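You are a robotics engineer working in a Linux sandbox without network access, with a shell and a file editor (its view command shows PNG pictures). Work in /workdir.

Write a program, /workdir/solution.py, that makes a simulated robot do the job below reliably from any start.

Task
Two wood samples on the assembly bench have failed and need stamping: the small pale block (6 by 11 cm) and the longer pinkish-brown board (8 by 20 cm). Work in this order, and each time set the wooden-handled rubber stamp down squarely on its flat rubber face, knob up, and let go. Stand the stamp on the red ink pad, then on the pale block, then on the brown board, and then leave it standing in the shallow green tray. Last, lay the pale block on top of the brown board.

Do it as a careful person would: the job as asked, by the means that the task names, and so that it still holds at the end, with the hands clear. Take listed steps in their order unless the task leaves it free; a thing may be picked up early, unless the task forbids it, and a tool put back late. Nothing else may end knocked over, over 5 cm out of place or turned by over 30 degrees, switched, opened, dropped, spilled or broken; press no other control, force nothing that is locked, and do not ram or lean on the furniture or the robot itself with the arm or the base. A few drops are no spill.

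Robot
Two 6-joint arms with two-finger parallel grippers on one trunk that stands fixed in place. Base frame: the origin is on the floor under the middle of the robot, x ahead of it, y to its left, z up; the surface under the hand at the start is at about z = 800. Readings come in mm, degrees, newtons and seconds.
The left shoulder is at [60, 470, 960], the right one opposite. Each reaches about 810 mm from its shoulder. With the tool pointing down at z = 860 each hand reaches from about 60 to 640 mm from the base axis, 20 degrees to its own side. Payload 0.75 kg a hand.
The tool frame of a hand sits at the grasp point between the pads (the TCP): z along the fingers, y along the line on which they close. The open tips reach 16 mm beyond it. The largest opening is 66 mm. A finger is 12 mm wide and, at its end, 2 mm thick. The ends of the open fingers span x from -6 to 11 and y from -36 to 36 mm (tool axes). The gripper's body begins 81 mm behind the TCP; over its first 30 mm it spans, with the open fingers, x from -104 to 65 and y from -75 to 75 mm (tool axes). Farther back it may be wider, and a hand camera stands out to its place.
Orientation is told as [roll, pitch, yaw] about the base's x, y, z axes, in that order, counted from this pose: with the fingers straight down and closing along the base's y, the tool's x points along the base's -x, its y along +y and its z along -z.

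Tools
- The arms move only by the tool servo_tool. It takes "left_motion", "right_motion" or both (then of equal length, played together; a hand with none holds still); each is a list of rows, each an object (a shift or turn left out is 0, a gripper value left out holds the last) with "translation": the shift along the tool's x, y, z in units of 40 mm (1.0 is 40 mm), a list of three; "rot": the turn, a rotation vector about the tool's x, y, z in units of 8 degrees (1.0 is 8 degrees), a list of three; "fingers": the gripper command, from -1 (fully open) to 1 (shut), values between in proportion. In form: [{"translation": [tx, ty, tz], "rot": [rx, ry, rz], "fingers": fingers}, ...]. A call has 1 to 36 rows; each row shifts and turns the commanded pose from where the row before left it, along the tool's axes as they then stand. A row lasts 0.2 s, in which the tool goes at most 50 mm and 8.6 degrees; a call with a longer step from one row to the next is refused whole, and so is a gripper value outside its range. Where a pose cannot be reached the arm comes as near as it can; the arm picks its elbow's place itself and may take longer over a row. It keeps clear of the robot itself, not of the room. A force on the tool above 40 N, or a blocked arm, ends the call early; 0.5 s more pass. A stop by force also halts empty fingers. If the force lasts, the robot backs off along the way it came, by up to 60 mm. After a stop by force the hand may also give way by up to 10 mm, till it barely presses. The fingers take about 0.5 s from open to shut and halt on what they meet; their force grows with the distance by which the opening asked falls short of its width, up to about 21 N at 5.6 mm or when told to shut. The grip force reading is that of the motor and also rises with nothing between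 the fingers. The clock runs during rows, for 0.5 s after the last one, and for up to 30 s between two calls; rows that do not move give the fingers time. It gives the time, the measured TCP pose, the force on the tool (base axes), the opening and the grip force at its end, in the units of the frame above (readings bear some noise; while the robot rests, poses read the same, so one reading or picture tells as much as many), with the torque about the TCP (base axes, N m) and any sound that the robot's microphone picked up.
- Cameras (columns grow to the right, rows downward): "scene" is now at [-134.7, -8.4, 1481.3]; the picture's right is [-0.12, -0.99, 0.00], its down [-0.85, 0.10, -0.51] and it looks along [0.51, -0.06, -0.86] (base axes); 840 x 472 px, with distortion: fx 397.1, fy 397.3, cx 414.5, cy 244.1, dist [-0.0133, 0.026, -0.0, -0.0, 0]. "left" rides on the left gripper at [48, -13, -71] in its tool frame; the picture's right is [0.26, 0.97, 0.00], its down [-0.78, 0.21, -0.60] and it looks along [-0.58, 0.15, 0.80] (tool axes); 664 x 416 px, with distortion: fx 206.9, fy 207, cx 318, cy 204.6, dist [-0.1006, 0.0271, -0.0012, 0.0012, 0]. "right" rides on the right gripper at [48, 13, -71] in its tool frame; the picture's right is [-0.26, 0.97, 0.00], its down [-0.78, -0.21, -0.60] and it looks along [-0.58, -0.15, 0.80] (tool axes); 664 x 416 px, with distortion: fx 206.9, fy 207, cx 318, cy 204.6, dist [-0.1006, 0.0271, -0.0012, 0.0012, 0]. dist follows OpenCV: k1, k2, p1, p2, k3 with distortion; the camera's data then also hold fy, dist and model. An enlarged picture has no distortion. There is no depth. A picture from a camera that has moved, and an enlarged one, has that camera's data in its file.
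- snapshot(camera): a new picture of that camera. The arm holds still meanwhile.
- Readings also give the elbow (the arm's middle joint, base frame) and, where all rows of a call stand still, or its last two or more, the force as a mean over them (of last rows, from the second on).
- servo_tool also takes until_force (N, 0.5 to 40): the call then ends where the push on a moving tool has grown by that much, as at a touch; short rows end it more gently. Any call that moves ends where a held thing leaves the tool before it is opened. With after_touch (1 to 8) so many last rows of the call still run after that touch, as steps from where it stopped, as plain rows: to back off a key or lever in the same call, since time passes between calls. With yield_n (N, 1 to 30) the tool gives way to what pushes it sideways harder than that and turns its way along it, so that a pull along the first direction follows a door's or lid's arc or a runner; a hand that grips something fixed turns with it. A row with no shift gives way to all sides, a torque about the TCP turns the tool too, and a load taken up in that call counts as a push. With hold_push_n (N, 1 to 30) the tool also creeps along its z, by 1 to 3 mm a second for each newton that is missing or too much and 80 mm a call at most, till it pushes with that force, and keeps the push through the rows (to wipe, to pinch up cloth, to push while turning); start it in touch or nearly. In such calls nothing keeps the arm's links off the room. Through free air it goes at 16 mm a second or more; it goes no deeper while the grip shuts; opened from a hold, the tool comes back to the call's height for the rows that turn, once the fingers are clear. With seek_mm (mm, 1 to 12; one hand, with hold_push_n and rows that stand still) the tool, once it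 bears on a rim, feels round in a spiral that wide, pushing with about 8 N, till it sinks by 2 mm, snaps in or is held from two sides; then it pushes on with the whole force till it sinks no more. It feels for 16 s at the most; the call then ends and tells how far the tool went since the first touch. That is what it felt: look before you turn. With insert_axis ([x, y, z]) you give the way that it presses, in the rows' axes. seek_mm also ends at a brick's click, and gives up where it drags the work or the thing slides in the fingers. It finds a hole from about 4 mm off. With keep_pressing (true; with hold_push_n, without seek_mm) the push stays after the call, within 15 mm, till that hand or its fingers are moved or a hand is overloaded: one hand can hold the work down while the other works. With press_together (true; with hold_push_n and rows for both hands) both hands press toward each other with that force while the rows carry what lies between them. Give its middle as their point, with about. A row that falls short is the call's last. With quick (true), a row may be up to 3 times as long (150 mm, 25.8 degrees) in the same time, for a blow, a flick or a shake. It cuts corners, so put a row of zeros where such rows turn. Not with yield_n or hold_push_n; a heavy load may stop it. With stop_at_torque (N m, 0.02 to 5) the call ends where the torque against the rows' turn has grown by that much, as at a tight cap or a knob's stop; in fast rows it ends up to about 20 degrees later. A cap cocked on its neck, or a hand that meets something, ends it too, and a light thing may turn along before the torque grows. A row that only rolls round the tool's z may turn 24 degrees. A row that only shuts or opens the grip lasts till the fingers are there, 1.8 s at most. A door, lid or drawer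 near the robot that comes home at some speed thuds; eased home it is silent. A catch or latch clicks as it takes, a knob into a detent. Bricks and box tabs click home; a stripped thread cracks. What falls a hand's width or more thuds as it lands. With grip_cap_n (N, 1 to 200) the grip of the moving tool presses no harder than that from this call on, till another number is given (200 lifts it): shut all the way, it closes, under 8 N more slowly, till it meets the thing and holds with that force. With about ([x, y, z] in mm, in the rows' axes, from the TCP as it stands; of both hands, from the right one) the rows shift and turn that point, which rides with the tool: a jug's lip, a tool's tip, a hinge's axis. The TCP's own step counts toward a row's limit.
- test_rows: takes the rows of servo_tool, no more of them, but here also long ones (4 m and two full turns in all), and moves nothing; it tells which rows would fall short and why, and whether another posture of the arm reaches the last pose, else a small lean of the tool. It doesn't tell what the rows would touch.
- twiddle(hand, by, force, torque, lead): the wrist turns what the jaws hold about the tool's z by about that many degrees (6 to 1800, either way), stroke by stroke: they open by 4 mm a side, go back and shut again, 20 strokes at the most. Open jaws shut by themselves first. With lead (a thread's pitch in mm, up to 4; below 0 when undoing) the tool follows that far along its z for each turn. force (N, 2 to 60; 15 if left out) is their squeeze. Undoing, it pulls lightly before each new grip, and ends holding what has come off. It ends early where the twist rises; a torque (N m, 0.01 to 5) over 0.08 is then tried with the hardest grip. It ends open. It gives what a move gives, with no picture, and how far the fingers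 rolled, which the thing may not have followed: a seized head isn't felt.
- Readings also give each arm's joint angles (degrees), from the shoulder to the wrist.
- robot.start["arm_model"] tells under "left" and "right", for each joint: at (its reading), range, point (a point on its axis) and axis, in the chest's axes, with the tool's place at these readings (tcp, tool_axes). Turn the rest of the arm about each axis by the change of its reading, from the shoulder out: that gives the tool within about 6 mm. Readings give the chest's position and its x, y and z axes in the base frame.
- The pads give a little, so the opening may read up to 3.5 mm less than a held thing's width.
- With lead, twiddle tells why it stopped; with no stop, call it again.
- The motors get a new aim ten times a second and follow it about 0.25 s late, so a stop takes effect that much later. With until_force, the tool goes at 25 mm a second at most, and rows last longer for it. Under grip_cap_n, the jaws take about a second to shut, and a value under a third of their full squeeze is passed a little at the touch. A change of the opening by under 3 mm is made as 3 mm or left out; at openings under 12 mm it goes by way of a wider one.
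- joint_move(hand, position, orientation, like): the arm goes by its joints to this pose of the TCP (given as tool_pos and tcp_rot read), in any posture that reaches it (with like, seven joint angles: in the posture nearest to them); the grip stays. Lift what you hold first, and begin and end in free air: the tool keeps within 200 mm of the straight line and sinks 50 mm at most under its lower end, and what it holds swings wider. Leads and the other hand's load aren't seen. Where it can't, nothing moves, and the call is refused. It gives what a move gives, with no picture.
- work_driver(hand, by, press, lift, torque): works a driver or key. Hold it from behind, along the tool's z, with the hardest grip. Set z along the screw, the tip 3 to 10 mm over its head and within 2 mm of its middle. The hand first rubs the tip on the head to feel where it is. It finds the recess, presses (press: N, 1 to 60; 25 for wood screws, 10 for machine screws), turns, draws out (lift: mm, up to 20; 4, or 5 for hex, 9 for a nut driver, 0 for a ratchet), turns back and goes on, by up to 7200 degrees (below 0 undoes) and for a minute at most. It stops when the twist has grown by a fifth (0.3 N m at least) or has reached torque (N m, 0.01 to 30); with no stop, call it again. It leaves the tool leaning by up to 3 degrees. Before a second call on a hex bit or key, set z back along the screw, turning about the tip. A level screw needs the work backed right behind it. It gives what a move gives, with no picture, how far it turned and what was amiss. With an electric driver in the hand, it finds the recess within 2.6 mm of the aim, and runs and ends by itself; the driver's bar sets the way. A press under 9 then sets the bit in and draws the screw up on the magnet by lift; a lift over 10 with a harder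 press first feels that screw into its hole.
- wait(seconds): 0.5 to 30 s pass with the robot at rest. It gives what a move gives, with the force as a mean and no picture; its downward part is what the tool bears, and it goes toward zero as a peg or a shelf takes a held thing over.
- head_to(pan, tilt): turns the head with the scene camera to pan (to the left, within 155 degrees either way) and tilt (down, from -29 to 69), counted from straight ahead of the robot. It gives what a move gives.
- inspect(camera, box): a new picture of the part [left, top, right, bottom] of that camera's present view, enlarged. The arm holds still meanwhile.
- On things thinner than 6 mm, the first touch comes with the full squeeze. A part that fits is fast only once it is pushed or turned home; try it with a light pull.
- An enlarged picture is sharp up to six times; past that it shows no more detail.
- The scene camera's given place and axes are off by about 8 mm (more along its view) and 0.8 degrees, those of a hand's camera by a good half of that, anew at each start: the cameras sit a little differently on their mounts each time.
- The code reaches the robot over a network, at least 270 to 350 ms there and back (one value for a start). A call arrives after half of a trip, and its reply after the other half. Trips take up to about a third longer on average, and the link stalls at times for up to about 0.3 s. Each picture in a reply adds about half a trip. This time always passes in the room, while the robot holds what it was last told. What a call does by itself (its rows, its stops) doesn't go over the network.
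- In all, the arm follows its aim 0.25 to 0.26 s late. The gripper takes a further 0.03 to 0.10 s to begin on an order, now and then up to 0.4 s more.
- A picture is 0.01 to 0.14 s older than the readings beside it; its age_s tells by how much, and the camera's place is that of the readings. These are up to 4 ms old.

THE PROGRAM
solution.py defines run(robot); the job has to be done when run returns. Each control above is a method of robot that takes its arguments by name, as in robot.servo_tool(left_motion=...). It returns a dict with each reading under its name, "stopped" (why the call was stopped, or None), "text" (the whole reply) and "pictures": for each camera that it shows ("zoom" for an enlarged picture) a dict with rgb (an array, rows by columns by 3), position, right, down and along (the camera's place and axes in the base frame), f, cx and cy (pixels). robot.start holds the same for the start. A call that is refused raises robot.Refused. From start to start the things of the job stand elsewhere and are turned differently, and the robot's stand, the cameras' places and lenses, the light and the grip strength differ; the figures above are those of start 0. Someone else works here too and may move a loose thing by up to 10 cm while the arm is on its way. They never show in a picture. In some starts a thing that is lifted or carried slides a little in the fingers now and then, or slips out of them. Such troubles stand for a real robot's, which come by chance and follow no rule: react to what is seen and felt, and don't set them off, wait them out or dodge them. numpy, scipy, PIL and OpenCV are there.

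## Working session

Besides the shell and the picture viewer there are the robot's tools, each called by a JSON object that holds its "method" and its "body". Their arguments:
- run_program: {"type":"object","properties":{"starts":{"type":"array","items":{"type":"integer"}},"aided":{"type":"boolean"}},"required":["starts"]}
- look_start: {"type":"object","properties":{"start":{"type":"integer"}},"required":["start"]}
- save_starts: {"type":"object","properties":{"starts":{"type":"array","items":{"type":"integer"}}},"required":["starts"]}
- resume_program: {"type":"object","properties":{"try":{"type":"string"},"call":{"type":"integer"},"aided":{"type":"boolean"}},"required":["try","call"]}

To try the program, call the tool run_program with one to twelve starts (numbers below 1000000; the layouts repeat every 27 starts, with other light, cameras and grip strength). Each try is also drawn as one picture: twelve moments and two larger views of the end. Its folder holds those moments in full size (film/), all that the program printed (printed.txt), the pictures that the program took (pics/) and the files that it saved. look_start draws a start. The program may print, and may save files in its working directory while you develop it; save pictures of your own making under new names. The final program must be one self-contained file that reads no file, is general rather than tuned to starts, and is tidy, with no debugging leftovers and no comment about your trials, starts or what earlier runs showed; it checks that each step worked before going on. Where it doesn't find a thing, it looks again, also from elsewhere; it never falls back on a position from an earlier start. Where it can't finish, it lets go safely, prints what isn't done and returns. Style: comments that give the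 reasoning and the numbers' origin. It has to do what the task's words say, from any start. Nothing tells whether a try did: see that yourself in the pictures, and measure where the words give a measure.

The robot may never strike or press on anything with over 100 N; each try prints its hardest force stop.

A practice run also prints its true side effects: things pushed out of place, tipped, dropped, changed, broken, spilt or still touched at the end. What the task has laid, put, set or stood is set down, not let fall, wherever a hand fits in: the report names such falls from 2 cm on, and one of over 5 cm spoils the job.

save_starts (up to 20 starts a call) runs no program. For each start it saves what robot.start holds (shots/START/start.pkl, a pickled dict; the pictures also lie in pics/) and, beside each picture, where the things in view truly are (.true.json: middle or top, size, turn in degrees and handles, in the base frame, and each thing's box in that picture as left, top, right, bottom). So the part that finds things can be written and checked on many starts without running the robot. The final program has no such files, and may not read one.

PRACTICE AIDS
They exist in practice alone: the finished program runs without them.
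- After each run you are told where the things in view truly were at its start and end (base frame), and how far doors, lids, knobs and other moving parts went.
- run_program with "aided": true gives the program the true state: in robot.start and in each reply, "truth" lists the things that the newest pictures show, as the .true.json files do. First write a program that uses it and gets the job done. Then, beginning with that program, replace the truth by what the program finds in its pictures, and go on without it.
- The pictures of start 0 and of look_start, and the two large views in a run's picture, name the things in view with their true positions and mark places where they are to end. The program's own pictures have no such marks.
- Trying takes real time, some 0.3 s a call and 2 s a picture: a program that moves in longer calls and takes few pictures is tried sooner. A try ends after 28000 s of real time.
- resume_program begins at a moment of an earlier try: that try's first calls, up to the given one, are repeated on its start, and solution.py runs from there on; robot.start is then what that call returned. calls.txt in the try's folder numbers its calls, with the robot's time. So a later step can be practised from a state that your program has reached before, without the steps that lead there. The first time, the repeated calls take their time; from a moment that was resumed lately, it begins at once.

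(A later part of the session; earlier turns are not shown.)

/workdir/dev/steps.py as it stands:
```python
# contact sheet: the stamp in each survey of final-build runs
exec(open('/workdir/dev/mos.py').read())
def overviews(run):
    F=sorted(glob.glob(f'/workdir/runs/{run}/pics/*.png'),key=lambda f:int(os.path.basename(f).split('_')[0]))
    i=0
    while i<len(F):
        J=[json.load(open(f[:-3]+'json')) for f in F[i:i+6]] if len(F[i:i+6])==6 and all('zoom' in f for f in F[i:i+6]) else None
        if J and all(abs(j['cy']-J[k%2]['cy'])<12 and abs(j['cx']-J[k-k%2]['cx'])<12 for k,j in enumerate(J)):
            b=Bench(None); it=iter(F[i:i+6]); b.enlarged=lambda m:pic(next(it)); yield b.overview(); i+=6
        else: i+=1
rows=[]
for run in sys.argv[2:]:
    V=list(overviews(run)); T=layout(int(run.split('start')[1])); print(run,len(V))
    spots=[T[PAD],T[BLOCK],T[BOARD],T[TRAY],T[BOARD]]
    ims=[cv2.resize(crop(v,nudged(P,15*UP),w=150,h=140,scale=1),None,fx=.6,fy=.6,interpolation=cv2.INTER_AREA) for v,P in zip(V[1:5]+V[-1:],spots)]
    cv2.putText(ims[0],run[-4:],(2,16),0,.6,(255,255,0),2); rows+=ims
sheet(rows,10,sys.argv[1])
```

View /tmp/m.png

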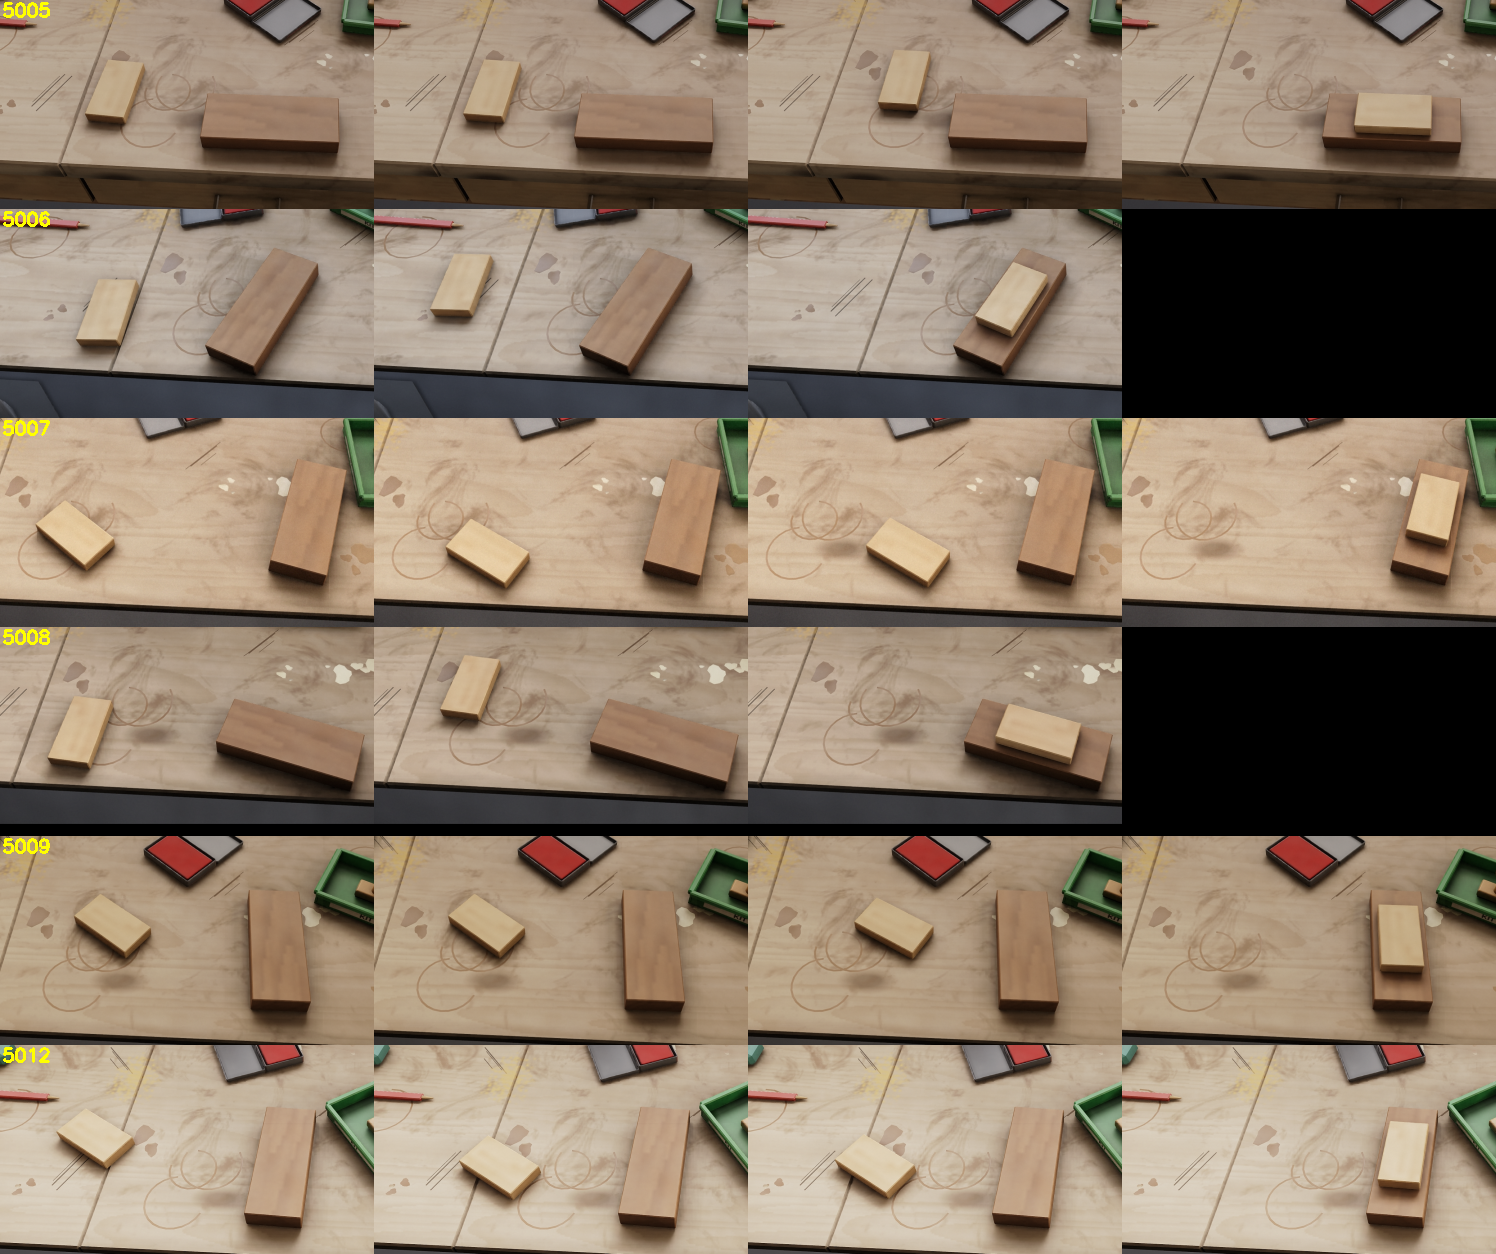

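```bash
cd /workdir; wc -l runs/027_start5009/calls.txt; sed -n '158,178p' runs/027_start5009/calls.txt | cut -c1-170; ls runs/027_start5009/pics | grep -E '^1(5|6|7)' | tr '\n' ' '
```

```text
244 runs/027_start5009/calls.txt
158 261.9 s servo_tool
159 262.4 s snapshot
160 264.7 s servo_tool
161 265.9 s servo_tool
162 267.2 s servo_tool
163 268.3 s servo_tool
164 270.4 s servo_tool
165 271.9 s servo_tool
166 277.4 s servo_tool
167 279.5 s servo_tool
168 279.9 s inspect
169 280.5 s inspect
170 281.1 s inspect
171 281.6 s inspect
172 282.2 s inspect
173 282.8 s inspect
174 290.6 s servo_tool
175 292.6 s servo_tool
176 294.4 s servo_tool
177 294.9 s snapshot
178 297.4 s servo_tool
153_right.json 153_right.png 157_zoom.json 157_zoom.png 158_right.json 158_right.png 160_right.json 160_right.png 168_zoom.json 168_zoom.png 173_zoom.json 173_zoom.png 174_zoom.json 174_zoom.png 175_zoom.json 175_zoom.png 177_zoom.json 177_zoom.png 178_zoom.json 178_zoom.png 179_zoom.json 179_zoom.png 
```

```bash
cd /workdir; ls runs/027_start5009/pics | grep png | sort -n | tr '\n' ' ' | sed 's/.png//g' | cut -c600-1500; echo; sed -n '150,160p' runs/027_start5009/calls.txt | tr '\n' ';'
```

```text
ft 187_left 197_zoom 198_zoom 199_zoom 200_zoom 201_zoom 202_zoom 207_left 209_left 216_left 218_left 220_left 233_zoom 234_zoom 235_zoom 236_zoom 237_zoom 238_zoom 243_right 245_right 253_right 257_zoom 258_right 261_right 267_zoom 274_zoom 275_zoom 276_zoom 277_zoom 278_zoom 279_zoom 

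150 243.7 s inspect;151 244.3 s inspect;152 244.8 s inspect;153 253.4 s servo_tool;154 255.5 s servo_tool;155 257.2 s servo_tool;156 257.6 s snapshot;157 260.8 s servo_tool;158 261.9 s servo_tool;159 262.4 s snapshot;160 264.7 s servo_tool;
```

```bash
cd /workdir; python3 - <<'EOF'
import cv2,numpy as np
ims=[cv2.imread(f'/workdir/runs/027_start5009/pics/{n}_left.png') for n in (187,209)]
cv2.imwrite('/tmp/m.png',np.hstack([cv2.resize(i[80:,130:530],None,fx=1.6,fy=1.6,interpolation=cv2.INTER_CUBIC) for i in ims]))
EOF
```

```text
(no output)
```

View /tmp/m.png

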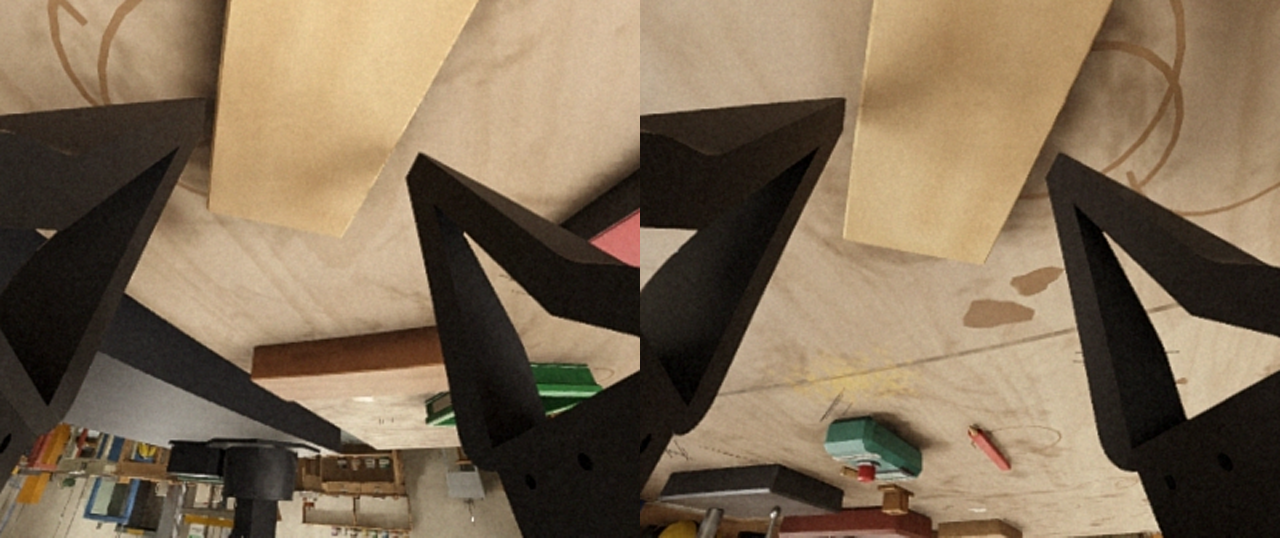

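{"method": "run_program", "body": {"starts": [5013,5014,5015,5016,5017,5018,5019,5020,5021,5022,5023,5024]}}

```text
start 5013: the program ran to its end; ended at 293 s after 189 calls; force stops 0; side effects: none; picture: runs/028_start5013/film.png
truly, at the start (base frame, mm): rubber stamp middle [389.0, 196.0, 839.0], turned -31.0 degrees; ink pad top [572.0, 261.0, 814.0], turned -87.0 degrees; ash test piece middle [330.0, 314.0, 809.0], turned 97.0 degrees; walnut sample board middle [244.0, 93.0, 815.0], turned -85.0 degrees; kit tray top [532.0, 20.0, 804.0], turned 51.0 degrees; kit tray middle [532.0, 20.0, 815.0], turned 51.0 degrees; carpenter pencil middle [475.0, 627.0, 803.0], turned -92.0 degrees; ink pad middle [608.0, 263.0, 808.0], turned -87.0 degrees; moisture meter power button middle [570.0, 633.0, 836.0], slid to -0.0 (shut 0.0, open 5.0); moisture meter middle [570.0, 655.0, 814.0], turned 0.0 degrees; cordless driver trigger middle [797.0, 310.0, 948.0], slid to -0.0 (shut 0.0, open 5.0); driver battery middle [820.0, 310.0, 1039.0], turned -90.0 degrees; thickness gauge lifting lever middle [805.0, 600.0, 1017.0], turned to -0.0 degrees (shut 0.0, open 35.0); cordless driver direction slider middle [820.0, 286.0, 978.0], slid to -0.0 (shut 0.0, open 12.0)
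truly, at the end (base frame, mm): rubber stamp middle [534.0, 19.0, 843.0], turned 50.0 degrees; ink pad top [572.0, 261.0, 814.0], turned -87.0 degrees; ash test piece middle [244.0, 92.0, 839.0], turned 95.0 degrees; walnut sample board middle [244.0, 93.0, 815.0], turned -85.0 degrees; kit tray top [532.0, 20.0, 804.0], turned 51.0 degrees; stool leg middle [500.0, -420.0, 814.0], turned -90.0 degrees; carpenter pencil middle [475.0, 627.0, 803.0], turned -92.0 degrees; stool leg middle [550.0, -420.0, 814.0], turned -90.0 degrees
truly, parts that move: moisture meter power button slides from 0 (shut) to 5 (open) mm: -0 at the start, -0 to -0 on the way, -0 at the end; cordless driver trigger slides from 0 (shut) to 5 (open) mm: -0 at the start, -0 to -0 on the way, -0 at the end; thickness gauge lifting lever turns from 0 (shut) to 35 (open) degrees: -0 at the start, -0 to -0 on the way, -0 at the end; cordless driver direction slider slides from 0 (shut) to 12 (open) mm: -0 at the start, -0 to -0 on the way, -0 at the end; abrasives drawer slides from 0 (shut) to 312 (open) mm: 0 at the start, 0 to 0 on the way, 0 at the end; palm sander run button slides from 0 (shut) to 5 (open) mm: -0 at the start, -0 to -0 on the way, -0 at the end; palm sander pad turns from 0 (shut) to 360 (open) degrees: 0 at the start, 0 to 0 on the way, 0 at the end; bits drawer slides from 0 (shut) to 312 (open) mm: 0 at the start, 0 to 0 on the way, 0 at the end

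start 5014: the program ran to its end; ended at 411 s after 260 calls; force stops 0; side effects: none; picture: runs/028_start5014/film.png
truly, at the start (base frame, mm): rubber stamp middle [459.0, -13.0, 839.0], turned -14.0 degrees; ink pad top [580.0, -42.0, 814.0], turned -2.0 degrees; ash test piece middle [448.0, 88.0, 809.0], turned 151.0 degrees; walnut sample board middle [400.0, -92.0, 815.0], turned 0.0 degrees; kit tray top [548.0, -230.0, 804.0], turned 177.0 degrees; kit tray middle [548.0, -230.0, 815.0], turned 177.0 degrees; ink pad middle [581.0, -6.0, 808.0], turned -2.0 degrees; abrasives drawer middle [440.0, 145.0, 668.0], slid to 0.0 (shut 0.0, open 312.0); stool leg middle [550.0, -420.0, 814.0], turned -90.0 degrees; clamps drawer middle [440.0, -385.0, 668.0], slid to 0.0 (shut 0.0, open 312.0); stool leg middle [600.0, -420.0, 814.0], turned -90.0 degrees
truly, at the end (base frame, mm): rubber stamp middle [552.0, -229.0, 843.0], turned -2.0 degrees; ink pad top [580.0, -42.0, 814.0], turned -2.0 degrees; ash test piece middle [403.0, -93.0, 839.0], turned 1.0 degrees; walnut sample board middle [400.0, -92.0, 815.0], turned 0.0 degrees; kit tray top [548.0, -230.0, 804.0], turned 177.0 degrees; stool leg middle [550.0, -420.0, 814.0], turned -90.0 degrees; carpenter pencil middle [525.0, 627.0, 803.0], turned -92.0 degrees
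truly, parts that move: abrasives drawer slides from 0 (shut) to 312 (open) mm: 0 at the start, 0 to 0 on the way, 0 at the end; clamps drawer slides from 0 (shut) to 312 (open) mm: 0 at the start, 0 to 0 on the way, 0 at the end; palm sander run button slides from 0 (shut) to 5 (open) mm: -0 at the start, -0 to -0 on the way, -0 at the end; palm sander pad turns from 0 (shut) to 360 (open) degrees: 0 at the start, 0 to 0 on the way, 0 at the end; moisture meter power button slides from 0 (shut) to 5 (open) mm: -0 at the start, -0 to -0 on the way, -0 at the end; cordless driver trigger slides from 0 (shut) to 5 (open) mm: -0 at the start, -0 to -0 on the way, -0 at the end
pale block to brown board: there is no way to carry the pale block to its place

start 5015: the program ran to its end; ended at 295 s after 183 calls; force stops 0; side effects: none; picture: runs/028_start5015/film.png
truly, at the start (base frame, mm): rubber stamp middle [483.0, -110.0, 839.0], turned 24.0 degrees; ink pad top [585.0, -148.0, 814.0], turned -69.0 degrees; ash test piece middle [352.0, 96.0, 809.0], turned -113.0 degrees; walnut sample board middle [417.0, -199.0, 815.0], turned 2.0 degrees; kit tray top [527.0, -320.0, 804.0], turned -7.0 degrees; abrasives drawer middle [440.0, 45.0, 668.0], slid to 0.0 (shut 0.0, open 312.0); kit tray middle [527.0, -320.0, 815.0], turned -7.0 degrees; ink pad middle [619.0, -135.0, 808.0], turned -69.0 degrees; moisture meter power button middle [620.0, 334.0, 836.0], slid to -0.0 (shut 0.0, open 5.0); moisture meter middle [620.0, 356.0, 814.0], turned 0.0 degrees; palm sander run button middle [788.0, 40.0, 900.0], slid to -0.0 (shut 0.0, open 5.0)
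truly, at the end (base frame, mm): rubber stamp middle [529.0, -321.0, 843.0], turned 173.0 degrees; ink pad top [585.0, -148.0, 814.0], turned -69.0 degrees; ash test piece middle [419.0, -198.0, 839.0], turned -177.0 degrees; walnut sample board middle [417.0, -199.0, 815.0], turned 2.0 degrees; kit tray top [527.0, -320.0, 804.0], turned -7.0 degrees; carpenter pencil middle [525.0, 527.0, 803.0], turned -92.0 degrees; stool leg middle [550.0, -520.0, 814.0], turned -90.0 degrees; kit tray middle [527.0, -320.0, 815.0], turned -7.0 degrees
truly, parts that move: abrasives drawer slides from 0 (shut) to 312 (open) mm: 0 at the start, 0 to 0 on the way, 0 at the end; moisture meter power button slides from 0 (shut) to 5 (open) mm: -0 at the start, -0 to -0 on the way, -0 at the end; palm sander run button slides from 0 (shut) to 5 (open) mm: -0 at the start, -0 to -0 on the way, -0 at the end; clamps drawer slides from 0 (shut) to 312 (open) mm: 0 at the start, 0 to 0 on the way, 0 at the end; palm sander pad turns from 0 (shut) to 360 (open) degrees: 0 at the start, 0 to 0 on the way, 0 at the end; cordless driver trigger slides from 0 (shut) to 5 (open) mm: -0 at the start, -0 to -0 on the way, -0 at the end

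start 5016: the program ran to its end; ended at 313 s after 195 calls; force stops 0; side effects: none; picture: runs/028_start5016/film.png
truly, at the start (base frame, mm): rubber stamp middle [480.0, 281.0, 839.0], turned -87.0 degrees; ink pad top [640.0, 243.0, 814.0], turned -176.0 degrees; ash test piece middle [346.0, 331.0, 809.0], turned 142.0 degrees; walnut sample board middle [350.0, 102.0, 815.0], turned 0.0 degrees; kit tray top [399.0, -65.0, 804.0], turned 125.0 degrees; kit tray middle [399.0, -65.0, 815.0], turned 125.0 degrees; carpenter pencil middle [475.0, 527.0, 803.0], turned -92.0 degrees; ink pad middle [642.0, 207.0, 808.0], turned -176.0 degrees
truly, at the end (base frame, mm): rubber stamp middle [401.0, -70.0, 843.0], turned -55.0 degrees; ink pad top [640.0, 243.0, 814.0], turned -176.0 degrees; ash test piece middle [349.0, 102.0, 839.0], turned -180.0 degrees; walnut sample board middle [350.0, 102.0, 815.0], turned 0.0 degrees; kit tray top [399.0, -65.0, 804.0], turned 125.0 degrees; carpenter pencil middle [475.0, 527.0, 803.0], turned -92.0 degrees; stool leg middle [500.0, -520.0, 814.0], turned -90.0 degrees; stool leg middle [550.0, -520.0, 814.0], turned -90.0 degrees; clamps drawer middle [390.0, -485.0, 668.0], slid to 0.0 (shut 0.0, open 312.0); moisture meter power button middle [570.0, 632.0, 836.0], slid to -0.0 (shut 0.0, open 5.0)
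truly, parts that move: clamps drawer slides from 0 (shut) to 312 (open) mm: 0 at the start, 0 to 0 on the way, 0 at the end; moisture meter power button slides from 0 (shut) to 5 (open) mm: -0 at the start, -0 to -0 on the way, -0 at the end; bits drawer slides from 0 (shut) to 312 (open) mm: 0 at the start, 0 to 0 on the way, 0 at the end; cordless driver trigger slides from 0 (shut) to 5 (open) mm: -0 at the start, -0 to -0 on the way, -0 at the end; abrasives drawer slides from 0 (shut) to 312 (open) mm: 0 at the start, 0 to 0 on the way, 0 at the end; palm sander run button slides from 0 (shut) to 5 (open) mm: -0 at the start, -0 to -0 on the way, -0 at the end; cordless driver direction slider slides from 0 (shut) to 12 (open) mm: -0 at the start, -0 to -0 on the way, -0 at the end; palm sander pad turns from 0 (shut) to 360 (open) degrees: 0 at the start, 0 to 0 on the way, 0 at the end

start 5017: the program ran to its end; ended at 354 s after 199 calls; force stops 0; side effects: none; picture: runs/028_start5017/film.png
truly, at the start (base frame, mm): rubber stamp middle [412.0, 251.0, 839.0], turned 28.0 degrees; ink pad top [636.0, 217.0, 814.0], turned 61.0 degrees; ash test piece middle [429.0, 370.0, 809.0], turned 33.0 degrees; walnut sample board middle [302.0, 159.0, 815.0], turned 101.0 degrees; kit tray top [426.0, -62.0, 804.0], turned 97.0 degrees; kit tray middle [426.0, -62.0, 815.0], turned 97.0 degrees; carpenter pencil middle [475.0, 627.0, 803.0], turned -92.0 degrees; ink pad middle [604.0, 234.0, 808.0], turned 61.0 degrees; moisture meter power button middle [570.0, 679.0, 836.0], slid to -0.0 (shut 0.0, open 5.0); moisture meter middle [570.0, 701.0, 814.0], turned 0.0 degrees; cordless driver trigger middle [797.0, 310.0, 948.0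], slid to -0.0 (shut 0.0, open 5.0); driver battery middle [820.0, 310.0, 1039.0], turned -90.0 degrees; beech dowel middle [670.0, 660.0, 805.0], turned -80.0 degrees; cordless driver direction slider middle [820.0, 286.0, 978.0], slid to -0.0 (shut 0.0, open 12.0); thickness gauge lifting lever middle [805.0, 600.0, 1017.0], turned to -0.0 degrees (shut 0.0, open 35.0); cordless driver middle [820.0, 310.0, 925.0], turned -90.0 degrees
truly, at the end (base frame, mm): rubber stamp middle [427.0, -61.0, 843.0], turned 97.0 degrees; ink pad top [636.0, 216.0, 814.0], turned 61.0 degrees; ash test piece middle [304.0, 158.0, 839.0], turned -79.0 degrees; walnut sample board middle [302.0, 159.0, 815.0], turned 101.0 degrees; kit tray top [426.0, -62.0, 804.0], turned 97.0 degrees; stool leg middle [500.0, -420.0, 814.0], turned -90.0 degrees; carpenter pencil middle [475.0, 627.0, 803.0], turned -92.0 degrees; stool leg middle [550.0, -420.0, 814.0], turned -90.0 degrees
truly, parts that move: moisture meter power button slides from 0 (shut) to 5 (open) mm: -0 at the start, -0 to -0 on the way, -0 at the end; cordless driver trigger slides from 0 (shut) to 5 (open) mm: -0 at the start, -0 to -0 on the way, -0 at the end; cordless driver direction slider slides from 0 (shut) to 12 (open) mm: -0 at the start, -0 to -0 on the way, -0 at the end; thickness gauge lifting lever turns from 0 (shut) to 35 (open) degrees: -0 at the start, -0 to -0 on the way, -0 at the end; abrasives drawer slides from 0 (shut) to 312 (open) mm: 0 at the start, 0 to 0 on the way, 0 at the end; palm sander run button slides from 0 (shut) to 5 (open) mm: -0 at the start, -0 to -0 on the way, -0 at the end; palm sander pad turns from 0 (shut) to 360 (open) degrees: 0 at the start, 0 to 0 on the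 way, 0 at the end; bits drawer slides from 0 (shut) to 312 (open) mm: 0 at the start, 0 to 0 on the way, 0 at the end
pale block to brown board: the pale block isn't where it was

start 5018: the program ran to its end; ended at 290 s after 192 calls; force stops 0; side effects: none; picture: runs/028_start5018/film.png
truly, at the start (base frame, mm): rubber stamp middle [430.0, 232.0, 839.0], turned 3.0 degrees; ink pad top [646.0, 66.0, 814.0], turned 7.0 degrees; ash test piece middle [311.0, 393.0, 809.0], turned -14.0 degrees; walnut sample board middle [288.0, 137.0, 815.0], turned -75.0 degrees; kit tray top [430.0, -100.0, 804.0], turned -145.0 degrees; kit tray middle [430.0, -100.0, 815.0], turned -145.0 degrees; carpenter pencil middle [475.0, 627.0, 803.0], turned -92.0 degrees; ink pad middle [641.0, 102.0, 808.0], turned 7.0 degrees; moisture meter power button middle [570.0, 665.0, 836.0], slid to -0.0 (shut 0.0, open 5.0); moisture meter middle [570.0, 687.0, 814.0], turned 0.0 degrees; palm sander run button middle [738.0, 140.0, 900.0], slid to -0.0 (shut 0.0, open 5.0); cordless driver trigger middle [797.0, 310.0, 948.0], slid to -0.0 (shut 0.0, open 5.0)
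truly, at the end (base frame, mm): rubber stamp middle [432.0, -98.0, 843.0], turned 35.0 degrees; ink pad top [646.0, 66.0, 814.0], turned 7.0 degrees; ash test piece middle [289.0, 136.0, 839.0], turned -75.0 degrees; walnut sample board middle [288.0, 137.0, 815.0], turned -75.0 degrees; kit tray top [430.0, -100.0, 804.0], turned -145.0 degrees; stool leg middle [500.0, -420.0, 814.0], turned -90.0 degrees; carpenter pencil middle [475.0, 627.0, 803.0], turned -92.0 degrees; stool leg middle [550.0, -420.0, 814.0], turned -90.0 degrees
truly, parts that move: moisture meter power button slides from 0 (shut) to 5 (open) mm: -0 at the start, -0 to -0 on the way, -0 at the end; palm sander run button slides from 0 (shut) to 5 (open) mm: -0 at the start, -0 to -0 on the way, -0 at the end; cordless driver trigger slides from 0 (shut) to 5 (open) mm: -0 at the start, -0 to -0 on the way, -0 at the end; abrasives drawer slides from 0 (shut) to 312 (open) mm: 0 at the start, 0 to 0 on the way, 0 at the end; cordless driver direction slider slides from 0 (shut) to 12 (open) mm: -0 at the start, -0 to -0 on the way, -0 at the end; palm sander pad turns from 0 (shut) to 360 (open) degrees: 0 at the start, 0 to 0 on the way, 0 at the end; bits drawer slides from 0 (shut) to 312 (open) mm: 0 at the start, 0 to 0 on the way, 0 at the end

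start 5019: the program ran to its end; ended at 343 s after 228 calls; force stops 0; side effects: none; picture: runs/028_start5019/film.png
truly, at the start (base frame, mm): rubber stamp middle [463.0, -29.0, 839.0], turned 156.0 degrees; ink pad top [588.0, -19.0, 814.0], turned 170.0 degrees; ash test piece middle [380.0, 54.0, 809.0], turned -15.0 degrees; walnut sample board middle [340.0, -182.0, 815.0], turned 88.0 degrees; kit tray top [502.0, -214.0, 804.0], turned -176.0 degrees; kit tray middle [502.0, -214.0, 815.0], turned -176.0 degrees; stool leg middle [550.0, -420.0, 814.0], turned -90.0 degrees; ink pad middle [582.0, -55.0, 808.0], turned 170.0 degrees; stool leg middle [600.0, -420.0, 814.0], turned -90.0 degrees; abrasives drawer middle [440.0, 145.0, 668.0], slid to 0.0 (shut 0.0, open 312.0)
truly, at the end (base frame, mm): rubber stamp middle [504.0, -212.0, 843.0], turned -177.0 degrees; ink pad top [588.0, -19.0, 814.0], turned 170.0 degrees; ash test piece middle [341.0, -185.0, 839.0], turned -93.0 degrees; walnut sample board middle [340.0, -182.0, 815.0], turned 88.0 degrees; kit tray top [502.0, -214.0, 804.0], turned -176.0 degrees; stool leg middle [550.0, -420.0, 814.0], turned -90.0 degrees; carpenter pencil middle [525.0, 627.0, 803.0], turned -92.0 degrees
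truly, parts that move: abrasives drawer slides from 0 (shut) to 312 (open) mm: 0 at the start, 0 to 0 on the way, 0 at the end; clamps drawer slides from 0 (shut) to 312 (open) mm: 0 at the start, 0 to 0 on the way, 0 at the end; palm sander run button slides from 0 (shut) to 5 (open) mm: -0 at the start, -0 to -0 on the way, -0 at the end; palm sander pad turns from 0 (shut) to 360 (open) degrees: 0 at the start, 0 to 0 on the way, 0 at the end; cordless driver trigger slides from 0 (shut) to 5 (open) mm: -0 at the start, -0 to -0 on the way, -0 at the end; cordless driver direction slider slides from 0 (shut) to 12 (open) mm: -0 at the start, -0 to -0 on the way, -0 at the end; moisture meter power button slides from 0 (shut) to 5 (open) mm: -0 at the start, -0 to -0 on the way, -0 at the end

start 5020: the program ran to its end; ended at 290 s after 183 calls; force stops 0; side effects: none; picture: runs/028_start5020/film.png
truly, at the start (base frame, mm): rubber stamp middle [373.0, 93.0, 839.0], turned 36.0 degrees; ink pad top [613.0, 80.0, 814.0], turned 110.0 degrees; ash test piece middle [427.0, 278.0, 809.0], turned 56.0 degrees; walnut sample board middle [350.0, 1.0, 815.0], turned 0.0 degrees; kit tray top [402.0, -143.0, 804.0], turned -159.0 degrees; kit tray middle [402.0, -143.0, 815.0], turned -159.0 degrees; ink pad middle [579.0, 68.0, 808.0], turned 110.0 degrees; stool leg middle [500.0, -370.0, 814.0], turned -90.0 degrees; stool leg middle [550.0, -370.0, 814.0], turned -90.0 degrees; palm sander run button middle [738.0, 190.0, 900.0], slid to -0.0 (shut 0.0, open 5.0); moisture meter power button middle [570.0, 531.0, 836.0], slid to -0.0 (shut 0.0, open 5.0); stool leg middle [600.0, -370.0, 814.0], turned -90.0 degrees
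truly, at the end (base frame, mm): rubber stamp middle [402.0, -145.0, 843.0], turned -159.0 degrees; ink pad top [613.0, 80.0, 814.0], turned 109.0 degrees; ash test piece middle [352.0, -1.0, 839.0], turned 0.0 degrees; walnut sample board middle [350.0, 1.0, 815.0], turned 0.0 degrees; kit tray top [402.0, -143.0, 804.0], turned -159.0 degrees; stool leg middle [500.0, -370.0, 814.0], turned -90.0 degrees; carpenter pencil middle [475.0, 677.0, 803.0], turned -92.0 degrees; stool leg middle [550.0, -370.0, 814.0], turned -90.0 degrees; moisture meter power button middle [570.0, 531.0, 836.0], slid to -0.0 (shut 0.0, open 5.0)
truly, parts that move: palm sander run button slides from 0 (shut) to 5 (open) mm: -0 at the start, -0 to -0 on the way, -0 at the end; moisture meter power button slides from 0 (shut) to 5 (open) mm: -0 at the start, -0 to -0 on the way, -0 at the end; abrasives drawer slides from 0 (shut) to 312 (open) mm: 0 at the start, 0 to 0 on the way, 0 at the end; palm sander pad turns from 0 (shut) to 360 (open) degrees: 0 at the start, 0 to 0 on the way, 0 at the end; cordless driver trigger slides from 0 (shut) to 5 (open) mm: -0 at the start, -0 to -0 on the way, -0 at the end; cordless driver direction slider slides from 0 (shut) to 12 (open) mm: -0 at the start, -0 to -0 on the way, -0 at the end; clamps drawer slides from 0 (shut) to 312 (open) mm: 0 at the start, 0 to 0 on the way, 0 at the end

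start 5021: the program ran to its end; ended at 269 s after 181 calls; force stops 0; side effects: none; picture: runs/028_start5021/film.png
truly, at the start (base frame, mm): rubber stamp middle [462.0, 147.0, 839.0], turned -170.0 degrees; ink pad top [595.0, 129.0, 814.0], turned -178.0 degrees; ash test piece middle [340.0, 99.0, 809.0], turned -2.0 degrees; walnut sample board middle [396.0, -15.0, 815.0], turned 0.0 degrees; kit tray top [513.0, -170.0, 804.0], turned -4.0 degrees; kit tray middle [513.0, -170.0, 815.0], turned -4.0 degrees; ink pad middle [596.0, 93.0, 808.0], turned -178.0 degrees; palm sander run button middle [738.0, 90.0, 900.0], slid to -0.0 (shut 0.0, open 5.0)
truly, at the end (base frame, mm): rubber stamp middle [513.0, -169.0, 843.0], turned 176.0 degrees; ink pad top [595.0, 129.0, 814.0], turned -178.0 degrees; ash test piece middle [397.0, -16.0, 839.0], turned 0.0 degrees; walnut sample board middle [396.0, -15.0, 815.0], turned 0.0 degrees; kit tray top [513.0, -170.0, 804.0], turned -4.0 degrees; carpenter pencil middle [475.0, 577.0, 803.0], turned -92.0 degrees; stool leg middle [500.0, -470.0, 814.0], turned -90.0 degrees; stool leg middle [550.0, -470.0, 814.0], turned -90.0 degrees
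truly, parts that move: palm sander run button slides from 0 (shut) to 5 (open) mm: -0 at the start, -0 to -0 on the way, -0 at the end; clamps drawer slides from 0 (shut) to 312 (open) mm: 0 at the start, 0 to 0 on the way, 0 at the end; abrasives drawer slides from 0 (shut) to 312 (open) mm: 0 at the start, 0 to 0 on the way, 0 at the end; cordless driver trigger slides from 0 (shut) to 5 (open) mm: -0 at the start, -0 to -0 on the way, -0 at the end; moisture meter power button slides from 0 (shut) to 5 (open) mm: -0 at the start, -0 to -0 on the way, -0 at the end; cordless driver direction slider slides from 0 (shut) to 12 (open) mm: -0 at the start, -0 to -0 on the way, -0 at the end; palm sander pad turns from 0 (shut) to 360 (open) degrees: 0 at the start, 0 to 0 on the way, 0 at the end

start 5022: the program ran to its end; ended at 385 s after 242 calls; force stops 0; side effects: none; picture: runs/028_start5022/film.png
truly, at the start (base frame, mm): rubber stamp middle [442.0, -92.0, 839.0], turned 95.0 degrees; ink pad top [581.0, -81.0, 814.0], turned 2.0 degrees; ash test piece middle [333.0, 106.0, 809.0], turned -125.0 degrees; walnut sample board middle [293.0, -185.0, 815.0], turned -90.0 degrees; kit tray top [494.0, -225.0, 804.0], turned 91.0 degrees; kit tray middle [494.0, -225.0, 815.0], turned 91.0 degrees; stool leg middle [500.0, -470.0, 814.0], turned -90.0 degrees; ink pad middle [580.0, -45.0, 808.0], turned 2.0 degrees; stool leg middle [550.0, -470.0, 814.0], turned -90.0 degrees; stool leg middle [600.0, -470.0, 814.0], turned -90.0 degrees; palm sander run button middle [738.0, 90.0, 900.0], slid to -0.0 (shut 0.0, open 5.0); moisture meter power button middle [570.0, 348.0, 836.0], slid to -0.0 (shut 0.0, open 5.0); moisture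 meter middle [570.0, 370.0, 814.0], turned 0.0 degrees; sander battery middle [780.0, 90.0, 934.0], turned -90.0 degrees
truly, at the end (base frame, mm): rubber stamp middle [497.0, -225.0, 843.0], turned 91.0 degrees; ink pad top [581.0, -81.0, 814.0], turned 2.0 degrees; ash test piece middle [292.0, -180.0, 839.0], turned 91.0 degrees; walnut sample board middle [293.0, -185.0, 815.0], turned -90.0 degrees; kit tray top [494.0, -225.0, 804.0], turned 91.0 degrees; stool leg middle [500.0, -470.0, 814.0], turned -90.0 degrees; carpenter pencil middle [475.0, 577.0, 803.0], turned -92.0 degrees; stool leg middle [550.0, -470.0, 814.0], turned -90.0 degrees; clamps drawer middle [390.0, -435.0, 668.0], slid to 0.0 (shut 0.0, open 312.0); moisture meter power button middle [570.0, 348.0, 836.0], slid to -0.0 (shut 0.0, open 5.0)
truly, parts that move: palm sander run button slides from 0 (shut) to 5 (open) mm: -0 at the start, -0 to -0 on the way, -0 at the end; moisture meter power button slides from 0 (shut) to 5 (open) mm: -0 at the start, -0 to -0 on the way, -0 at the end; clamps drawer slides from 0 (shut) to 312 (open) mm: 0 at the start, 0 to 0 on the way, 0 at the end; abrasives drawer slides from 0 (shut) to 312 (open) mm: 0 at the start, 0 to 0 on the way, 0 at the end; palm sander pad turns from 0 (shut) to 360 (open) degrees: 0 at the start, 0 to 0 on the way, 0 at the end; cordless driver direction slider slides from 0 (shut) to 12 (open) mm: -0 at the start, -0 to -0 on the way, -0 at the end; cordless driver trigger slides from 0 (shut) to 5 (open) mm: -0 at the start, -0 to -0 on the way, -0 at the end
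stamp to ink pad: there is no way to carry the stamp to its place

start 5023: the program ran to its end; ended at 369 s after 226 calls; force stops 0; side effects: none; picture: runs/028_start5023/film.png
truly, at the start (base frame, mm): rubber stamp middle [461.0, 138.0, 839.0], turned -173.0 degrees; ink pad top [636.0, 219.0, 814.0], turned -155.0 degrees; ash test piece middle [495.0, 259.0, 809.0], turned 110.0 degrees; walnut sample board middle [400.0, 47.0, 815.0], turned 0.0 degrees; kit tray top [430.0, -106.0, 804.0], turned -146.0 degrees; kit tray middle [430.0, -106.0, 815.0], turned -146.0 degrees; abrasives drawer middle [440.0, 95.0, 668.0], slid to 0.0 (shut 0.0, open 312.0); ink pad middle [651.0, 186.0, 808.0], turned -155.0 degrees; carpenter pencil middle [525.0, 577.0, 803.0], turned -92.0 degrees
truly, at the end (base frame, mm): rubber stamp middle [433.0, -106.0, 843.0], turned -145.0 degrees; ink pad top [636.0, 219.0, 814.0], turned -155.0 degrees; ash test piece middle [401.0, 45.0, 839.0], turned 0.0 degrees; walnut sample board middle [400.0, 47.0, 815.0], turned 0.0 degrees; kit tray top [430.0, -106.0, 804.0], turned -145.0 degrees; carpenter pencil middle [525.0, 577.0, 803.0], turned -92.0 degrees; stool leg middle [550.0, -470.0, 814.0], turned -90.0 degrees
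truly, parts that move: abrasives drawer slides from 0 (shut) to 312 (open) mm: 0 at the start, 0 to 0 on the way, 0 at the end; clamps drawer slides from 0 (shut) to 312 (open) mm: 0 at the start, 0 to 0 on the way, 0 at the end; palm sander run button slides from 0 (shut) to 5 (open) mm: -0 at the start, -0 to -0 on the way, -0 at the end; cordless driver trigger slides from 0 (shut) to 5 (open) mm: -0 at the start, -0 to -0 on the way, -0 at the end; moisture meter power button slides from 0 (shut) to 5 (open) mm: -0 at the start, -0 to -0 on the way, -0 at the end; palm sander pad turns from 0 (shut) to 360 (open) degrees: 0 at the start, 0 to 0 on the way, 0 at the end; cordless driver direction slider slides from 0 (shut) to 12 (open) mm: -0 at the start, -0 to -0 on the way, -0 at the end; thickness gauge lifting lever turns from 0 (shut) to 35 (open) degrees: -0 at the start, -0 to -0 on the way, -0 at the end
pale block to brown board: the pale block isn't where it was
pale block to brown board: the left arm stopped: stopped in row 5 (left hand): the held thing left the tool; the commanded pose is now the measured one

start 5024: the program ran to its end; ended at 344 s after 234 calls; force stops 0; side effects: none; picture: runs/028_start5024/film.png
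truly, at the start (base frame, mm): rubber stamp middle [481.0, 106.0, 839.0], turned -149.0 degrees; ink pad top [534.0, -22.0, 814.0], turned -86.0 degrees; ash test piece middle [293.0, 123.0, 809.0], turned 121.0 degrees; walnut sample board middle [372.0, -38.0, 815.0], turned -151.0 degrees; kit tray top [373.0, -198.0, 804.0], turned 177.0 degrees; kit tray middle [373.0, -198.0, 815.0], turned 177.0 degrees; ink pad middle [570.0, -20.0, 808.0], turned -86.0 degrees; stool leg middle [500.0, -370.0, 814.0], turned -90.0 degrees; stool leg middle [550.0, -370.0, 814.0], turned -90.0 degrees; stool leg middle [600.0, -370.0, 814.0], turned -90.0 degrees
truly, at the end (base frame, mm): rubber stamp middle [375.0, -197.0, 843.0], turned 177.0 degrees; ink pad top [534.0, -22.0, 814.0], turned -86.0 degrees; ash test piece middle [373.0, -38.0, 839.0], turned 31.0 degrees; walnut sample board middle [372.0, -38.0, 815.0], turned -151.0 degrees; kit tray top [373.0, -198.0, 804.0], turned 177.0 degrees; stool leg middle [500.0, -370.0, 814.0], turned -90.0 degrees; kit tray middle [373.0, -198.0, 815.0], turned 177.0 degrees; carpenter pencil middle [475.0, 677.0, 803.0], turned -92.0 degrees; moisture meter power button middle [570.0, 470.0, 836.0], slid to -0.0 (shut 0.0, open 5.0); stool leg middle [550.0, -370.0, 814.0], turned -90.0 degrees; moisture meter middle [570.0, 492.0, 814.0], turned 0.0 degrees
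truly, parts that move: moisture meter power button slides from 0 (shut) to 5 (open) mm: -0 at the start, -0 to -0 on the way, -0 at the end; abrasives drawer slides from 0 (shut) to 312 (open) mm: 0 at the start, 0 to 0 on the way, 0 at the end; cordless driver trigger slides from 0 (shut) to 5 (open) mm: -0 at the start, -0 to -0 on the way, -0 at the end; palm sander pad turns from 0 (shut) to 360 (open) degrees: 0 at the start, 0 to 0 on the way, 0 at the end; cordless driver direction slider slides from 0 (shut) to 12 (open) mm: -0 at the start, -0 to -0 on the way, -0 at the end; clamps drawer slides from 0 (shut) to 312 (open) mm: 0 at the start, 0 to 0 on the way, 0 at the end; palm sander run button slides from 0 (shut) to 5 (open) mm: -0 at the start, -0 to -0 on the way, -0 at the end
```

```bash
cd /workdir; cmp solution.py /tmp/final_027.py && echo same; ls -d runs/028_*; python3 dev/steps.py /tmp/m.png $(cd runs; ls -d 028_*)
```

```text
same
runs/028_start5013
runs/028_start5014
runs/028_start5015
runs/028_start5016
runs/028_start5017
runs/028_start5018
runs/028_start5019
runs/028_start5020
runs/028_start5021
runs/028_start5022
runs/028_start5023
runs/028_start5024
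028_start5013 8
028_start5014 8
028_start5015 6
028_start5016 6
028_start5017 7
028_start5018 6
028_start5019 7
028_start5020 6
028_start5021 6
028_start5022 7
028_start5023 8
028_start5024 7
```

View /tmp/m.png

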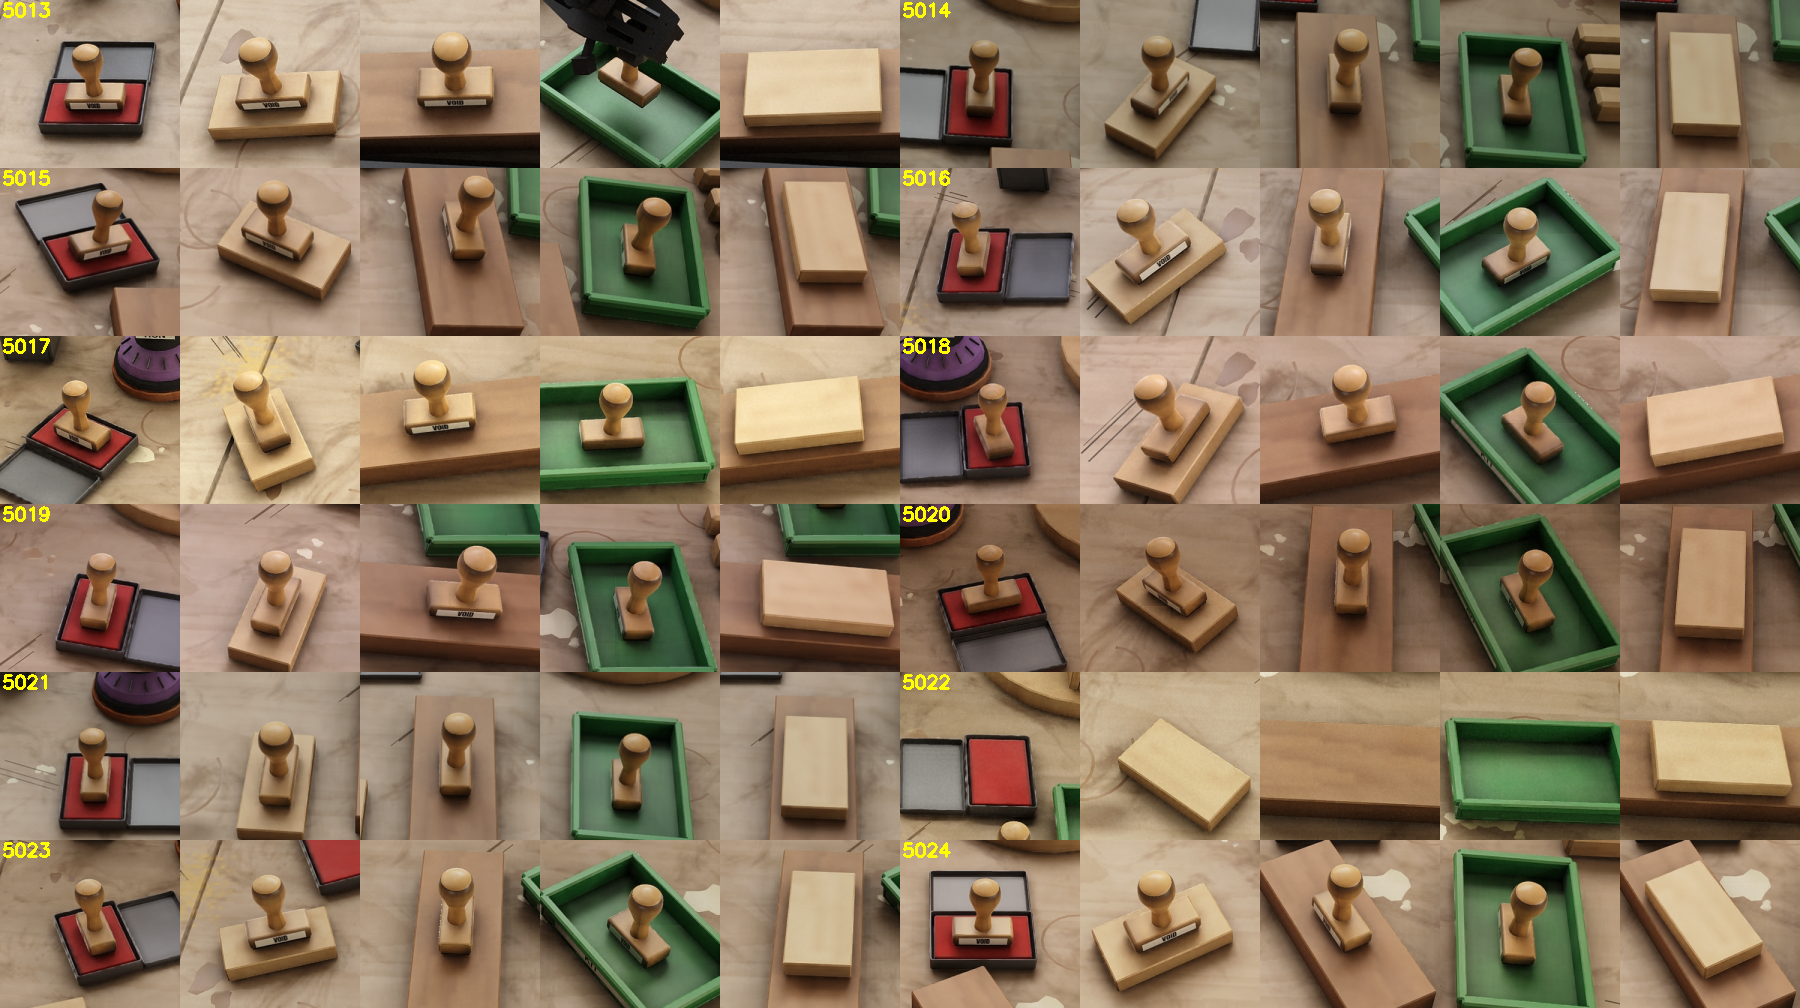

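```bash
cd /workdir; cat dev/steps.py; echo ----; cat runs/028_start5013/printed.txt; echo ----; cat runs/028_start5022/printed.txt; ls runs/028_start5013/pics | grep scene; echo; ls runs/028_start5022/pics | grep scene
```

```text
# contact sheet: the stamp in each survey of final-build runs
exec(open('/workdir/dev/mos.py').read())
def overviews(run):
    F=sorted(glob.glob(f'/workdir/runs/{run}/pics/*.png'),key=lambda f:int(os.path.basename(f).split('_')[0]))
    i=0
    while i<len(F):
        J=[json.load(open(f[:-3]+'json')) for f in F[i:i+6]] if len(F[i:i+6])==6 and all('zoom' in f for f in F[i:i+6]) else None
        if J and all(abs(j['cy']-J[k%2]['cy'])<12 and abs(j['cx']-J[k-k%2]['cx'])<12 for k,j in enumerate(J)):
            b=Bench(None); it=iter(F[i:i+6]); b.enlarged=lambda m:pic(next(it)); yield b.overview(); i+=6
        else: i+=1
rows=[]
for run in sys.argv[2:]:
    V=list(overviews(run)); T=layout(int(run.split('start')[1])); print(run,len(V))
    spots=[T[PAD],T[BLOCK],T[BOARD],T[TRAY],T[BOARD]]
    ims=[cv2.resize(crop(v,nudged(P,15*UP),w=150,h=140,scale=1),None,fx=.6,fy=.6,interpolation=cv2.INTER_AREA) for v,P in zip(V[1:5]+V[-1:],spots)]
    cv2.putText(ims[0],run[-4:],(2,16),0,.6,(255,255,0),2); rows+=ims
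sheet(rows,10,sys.argv[1])
----
----
stamp to ink pad: there is no way to carry the stamp to its place
000_scene.json
000_scene.png

000_scene.json
000_scene.png
```

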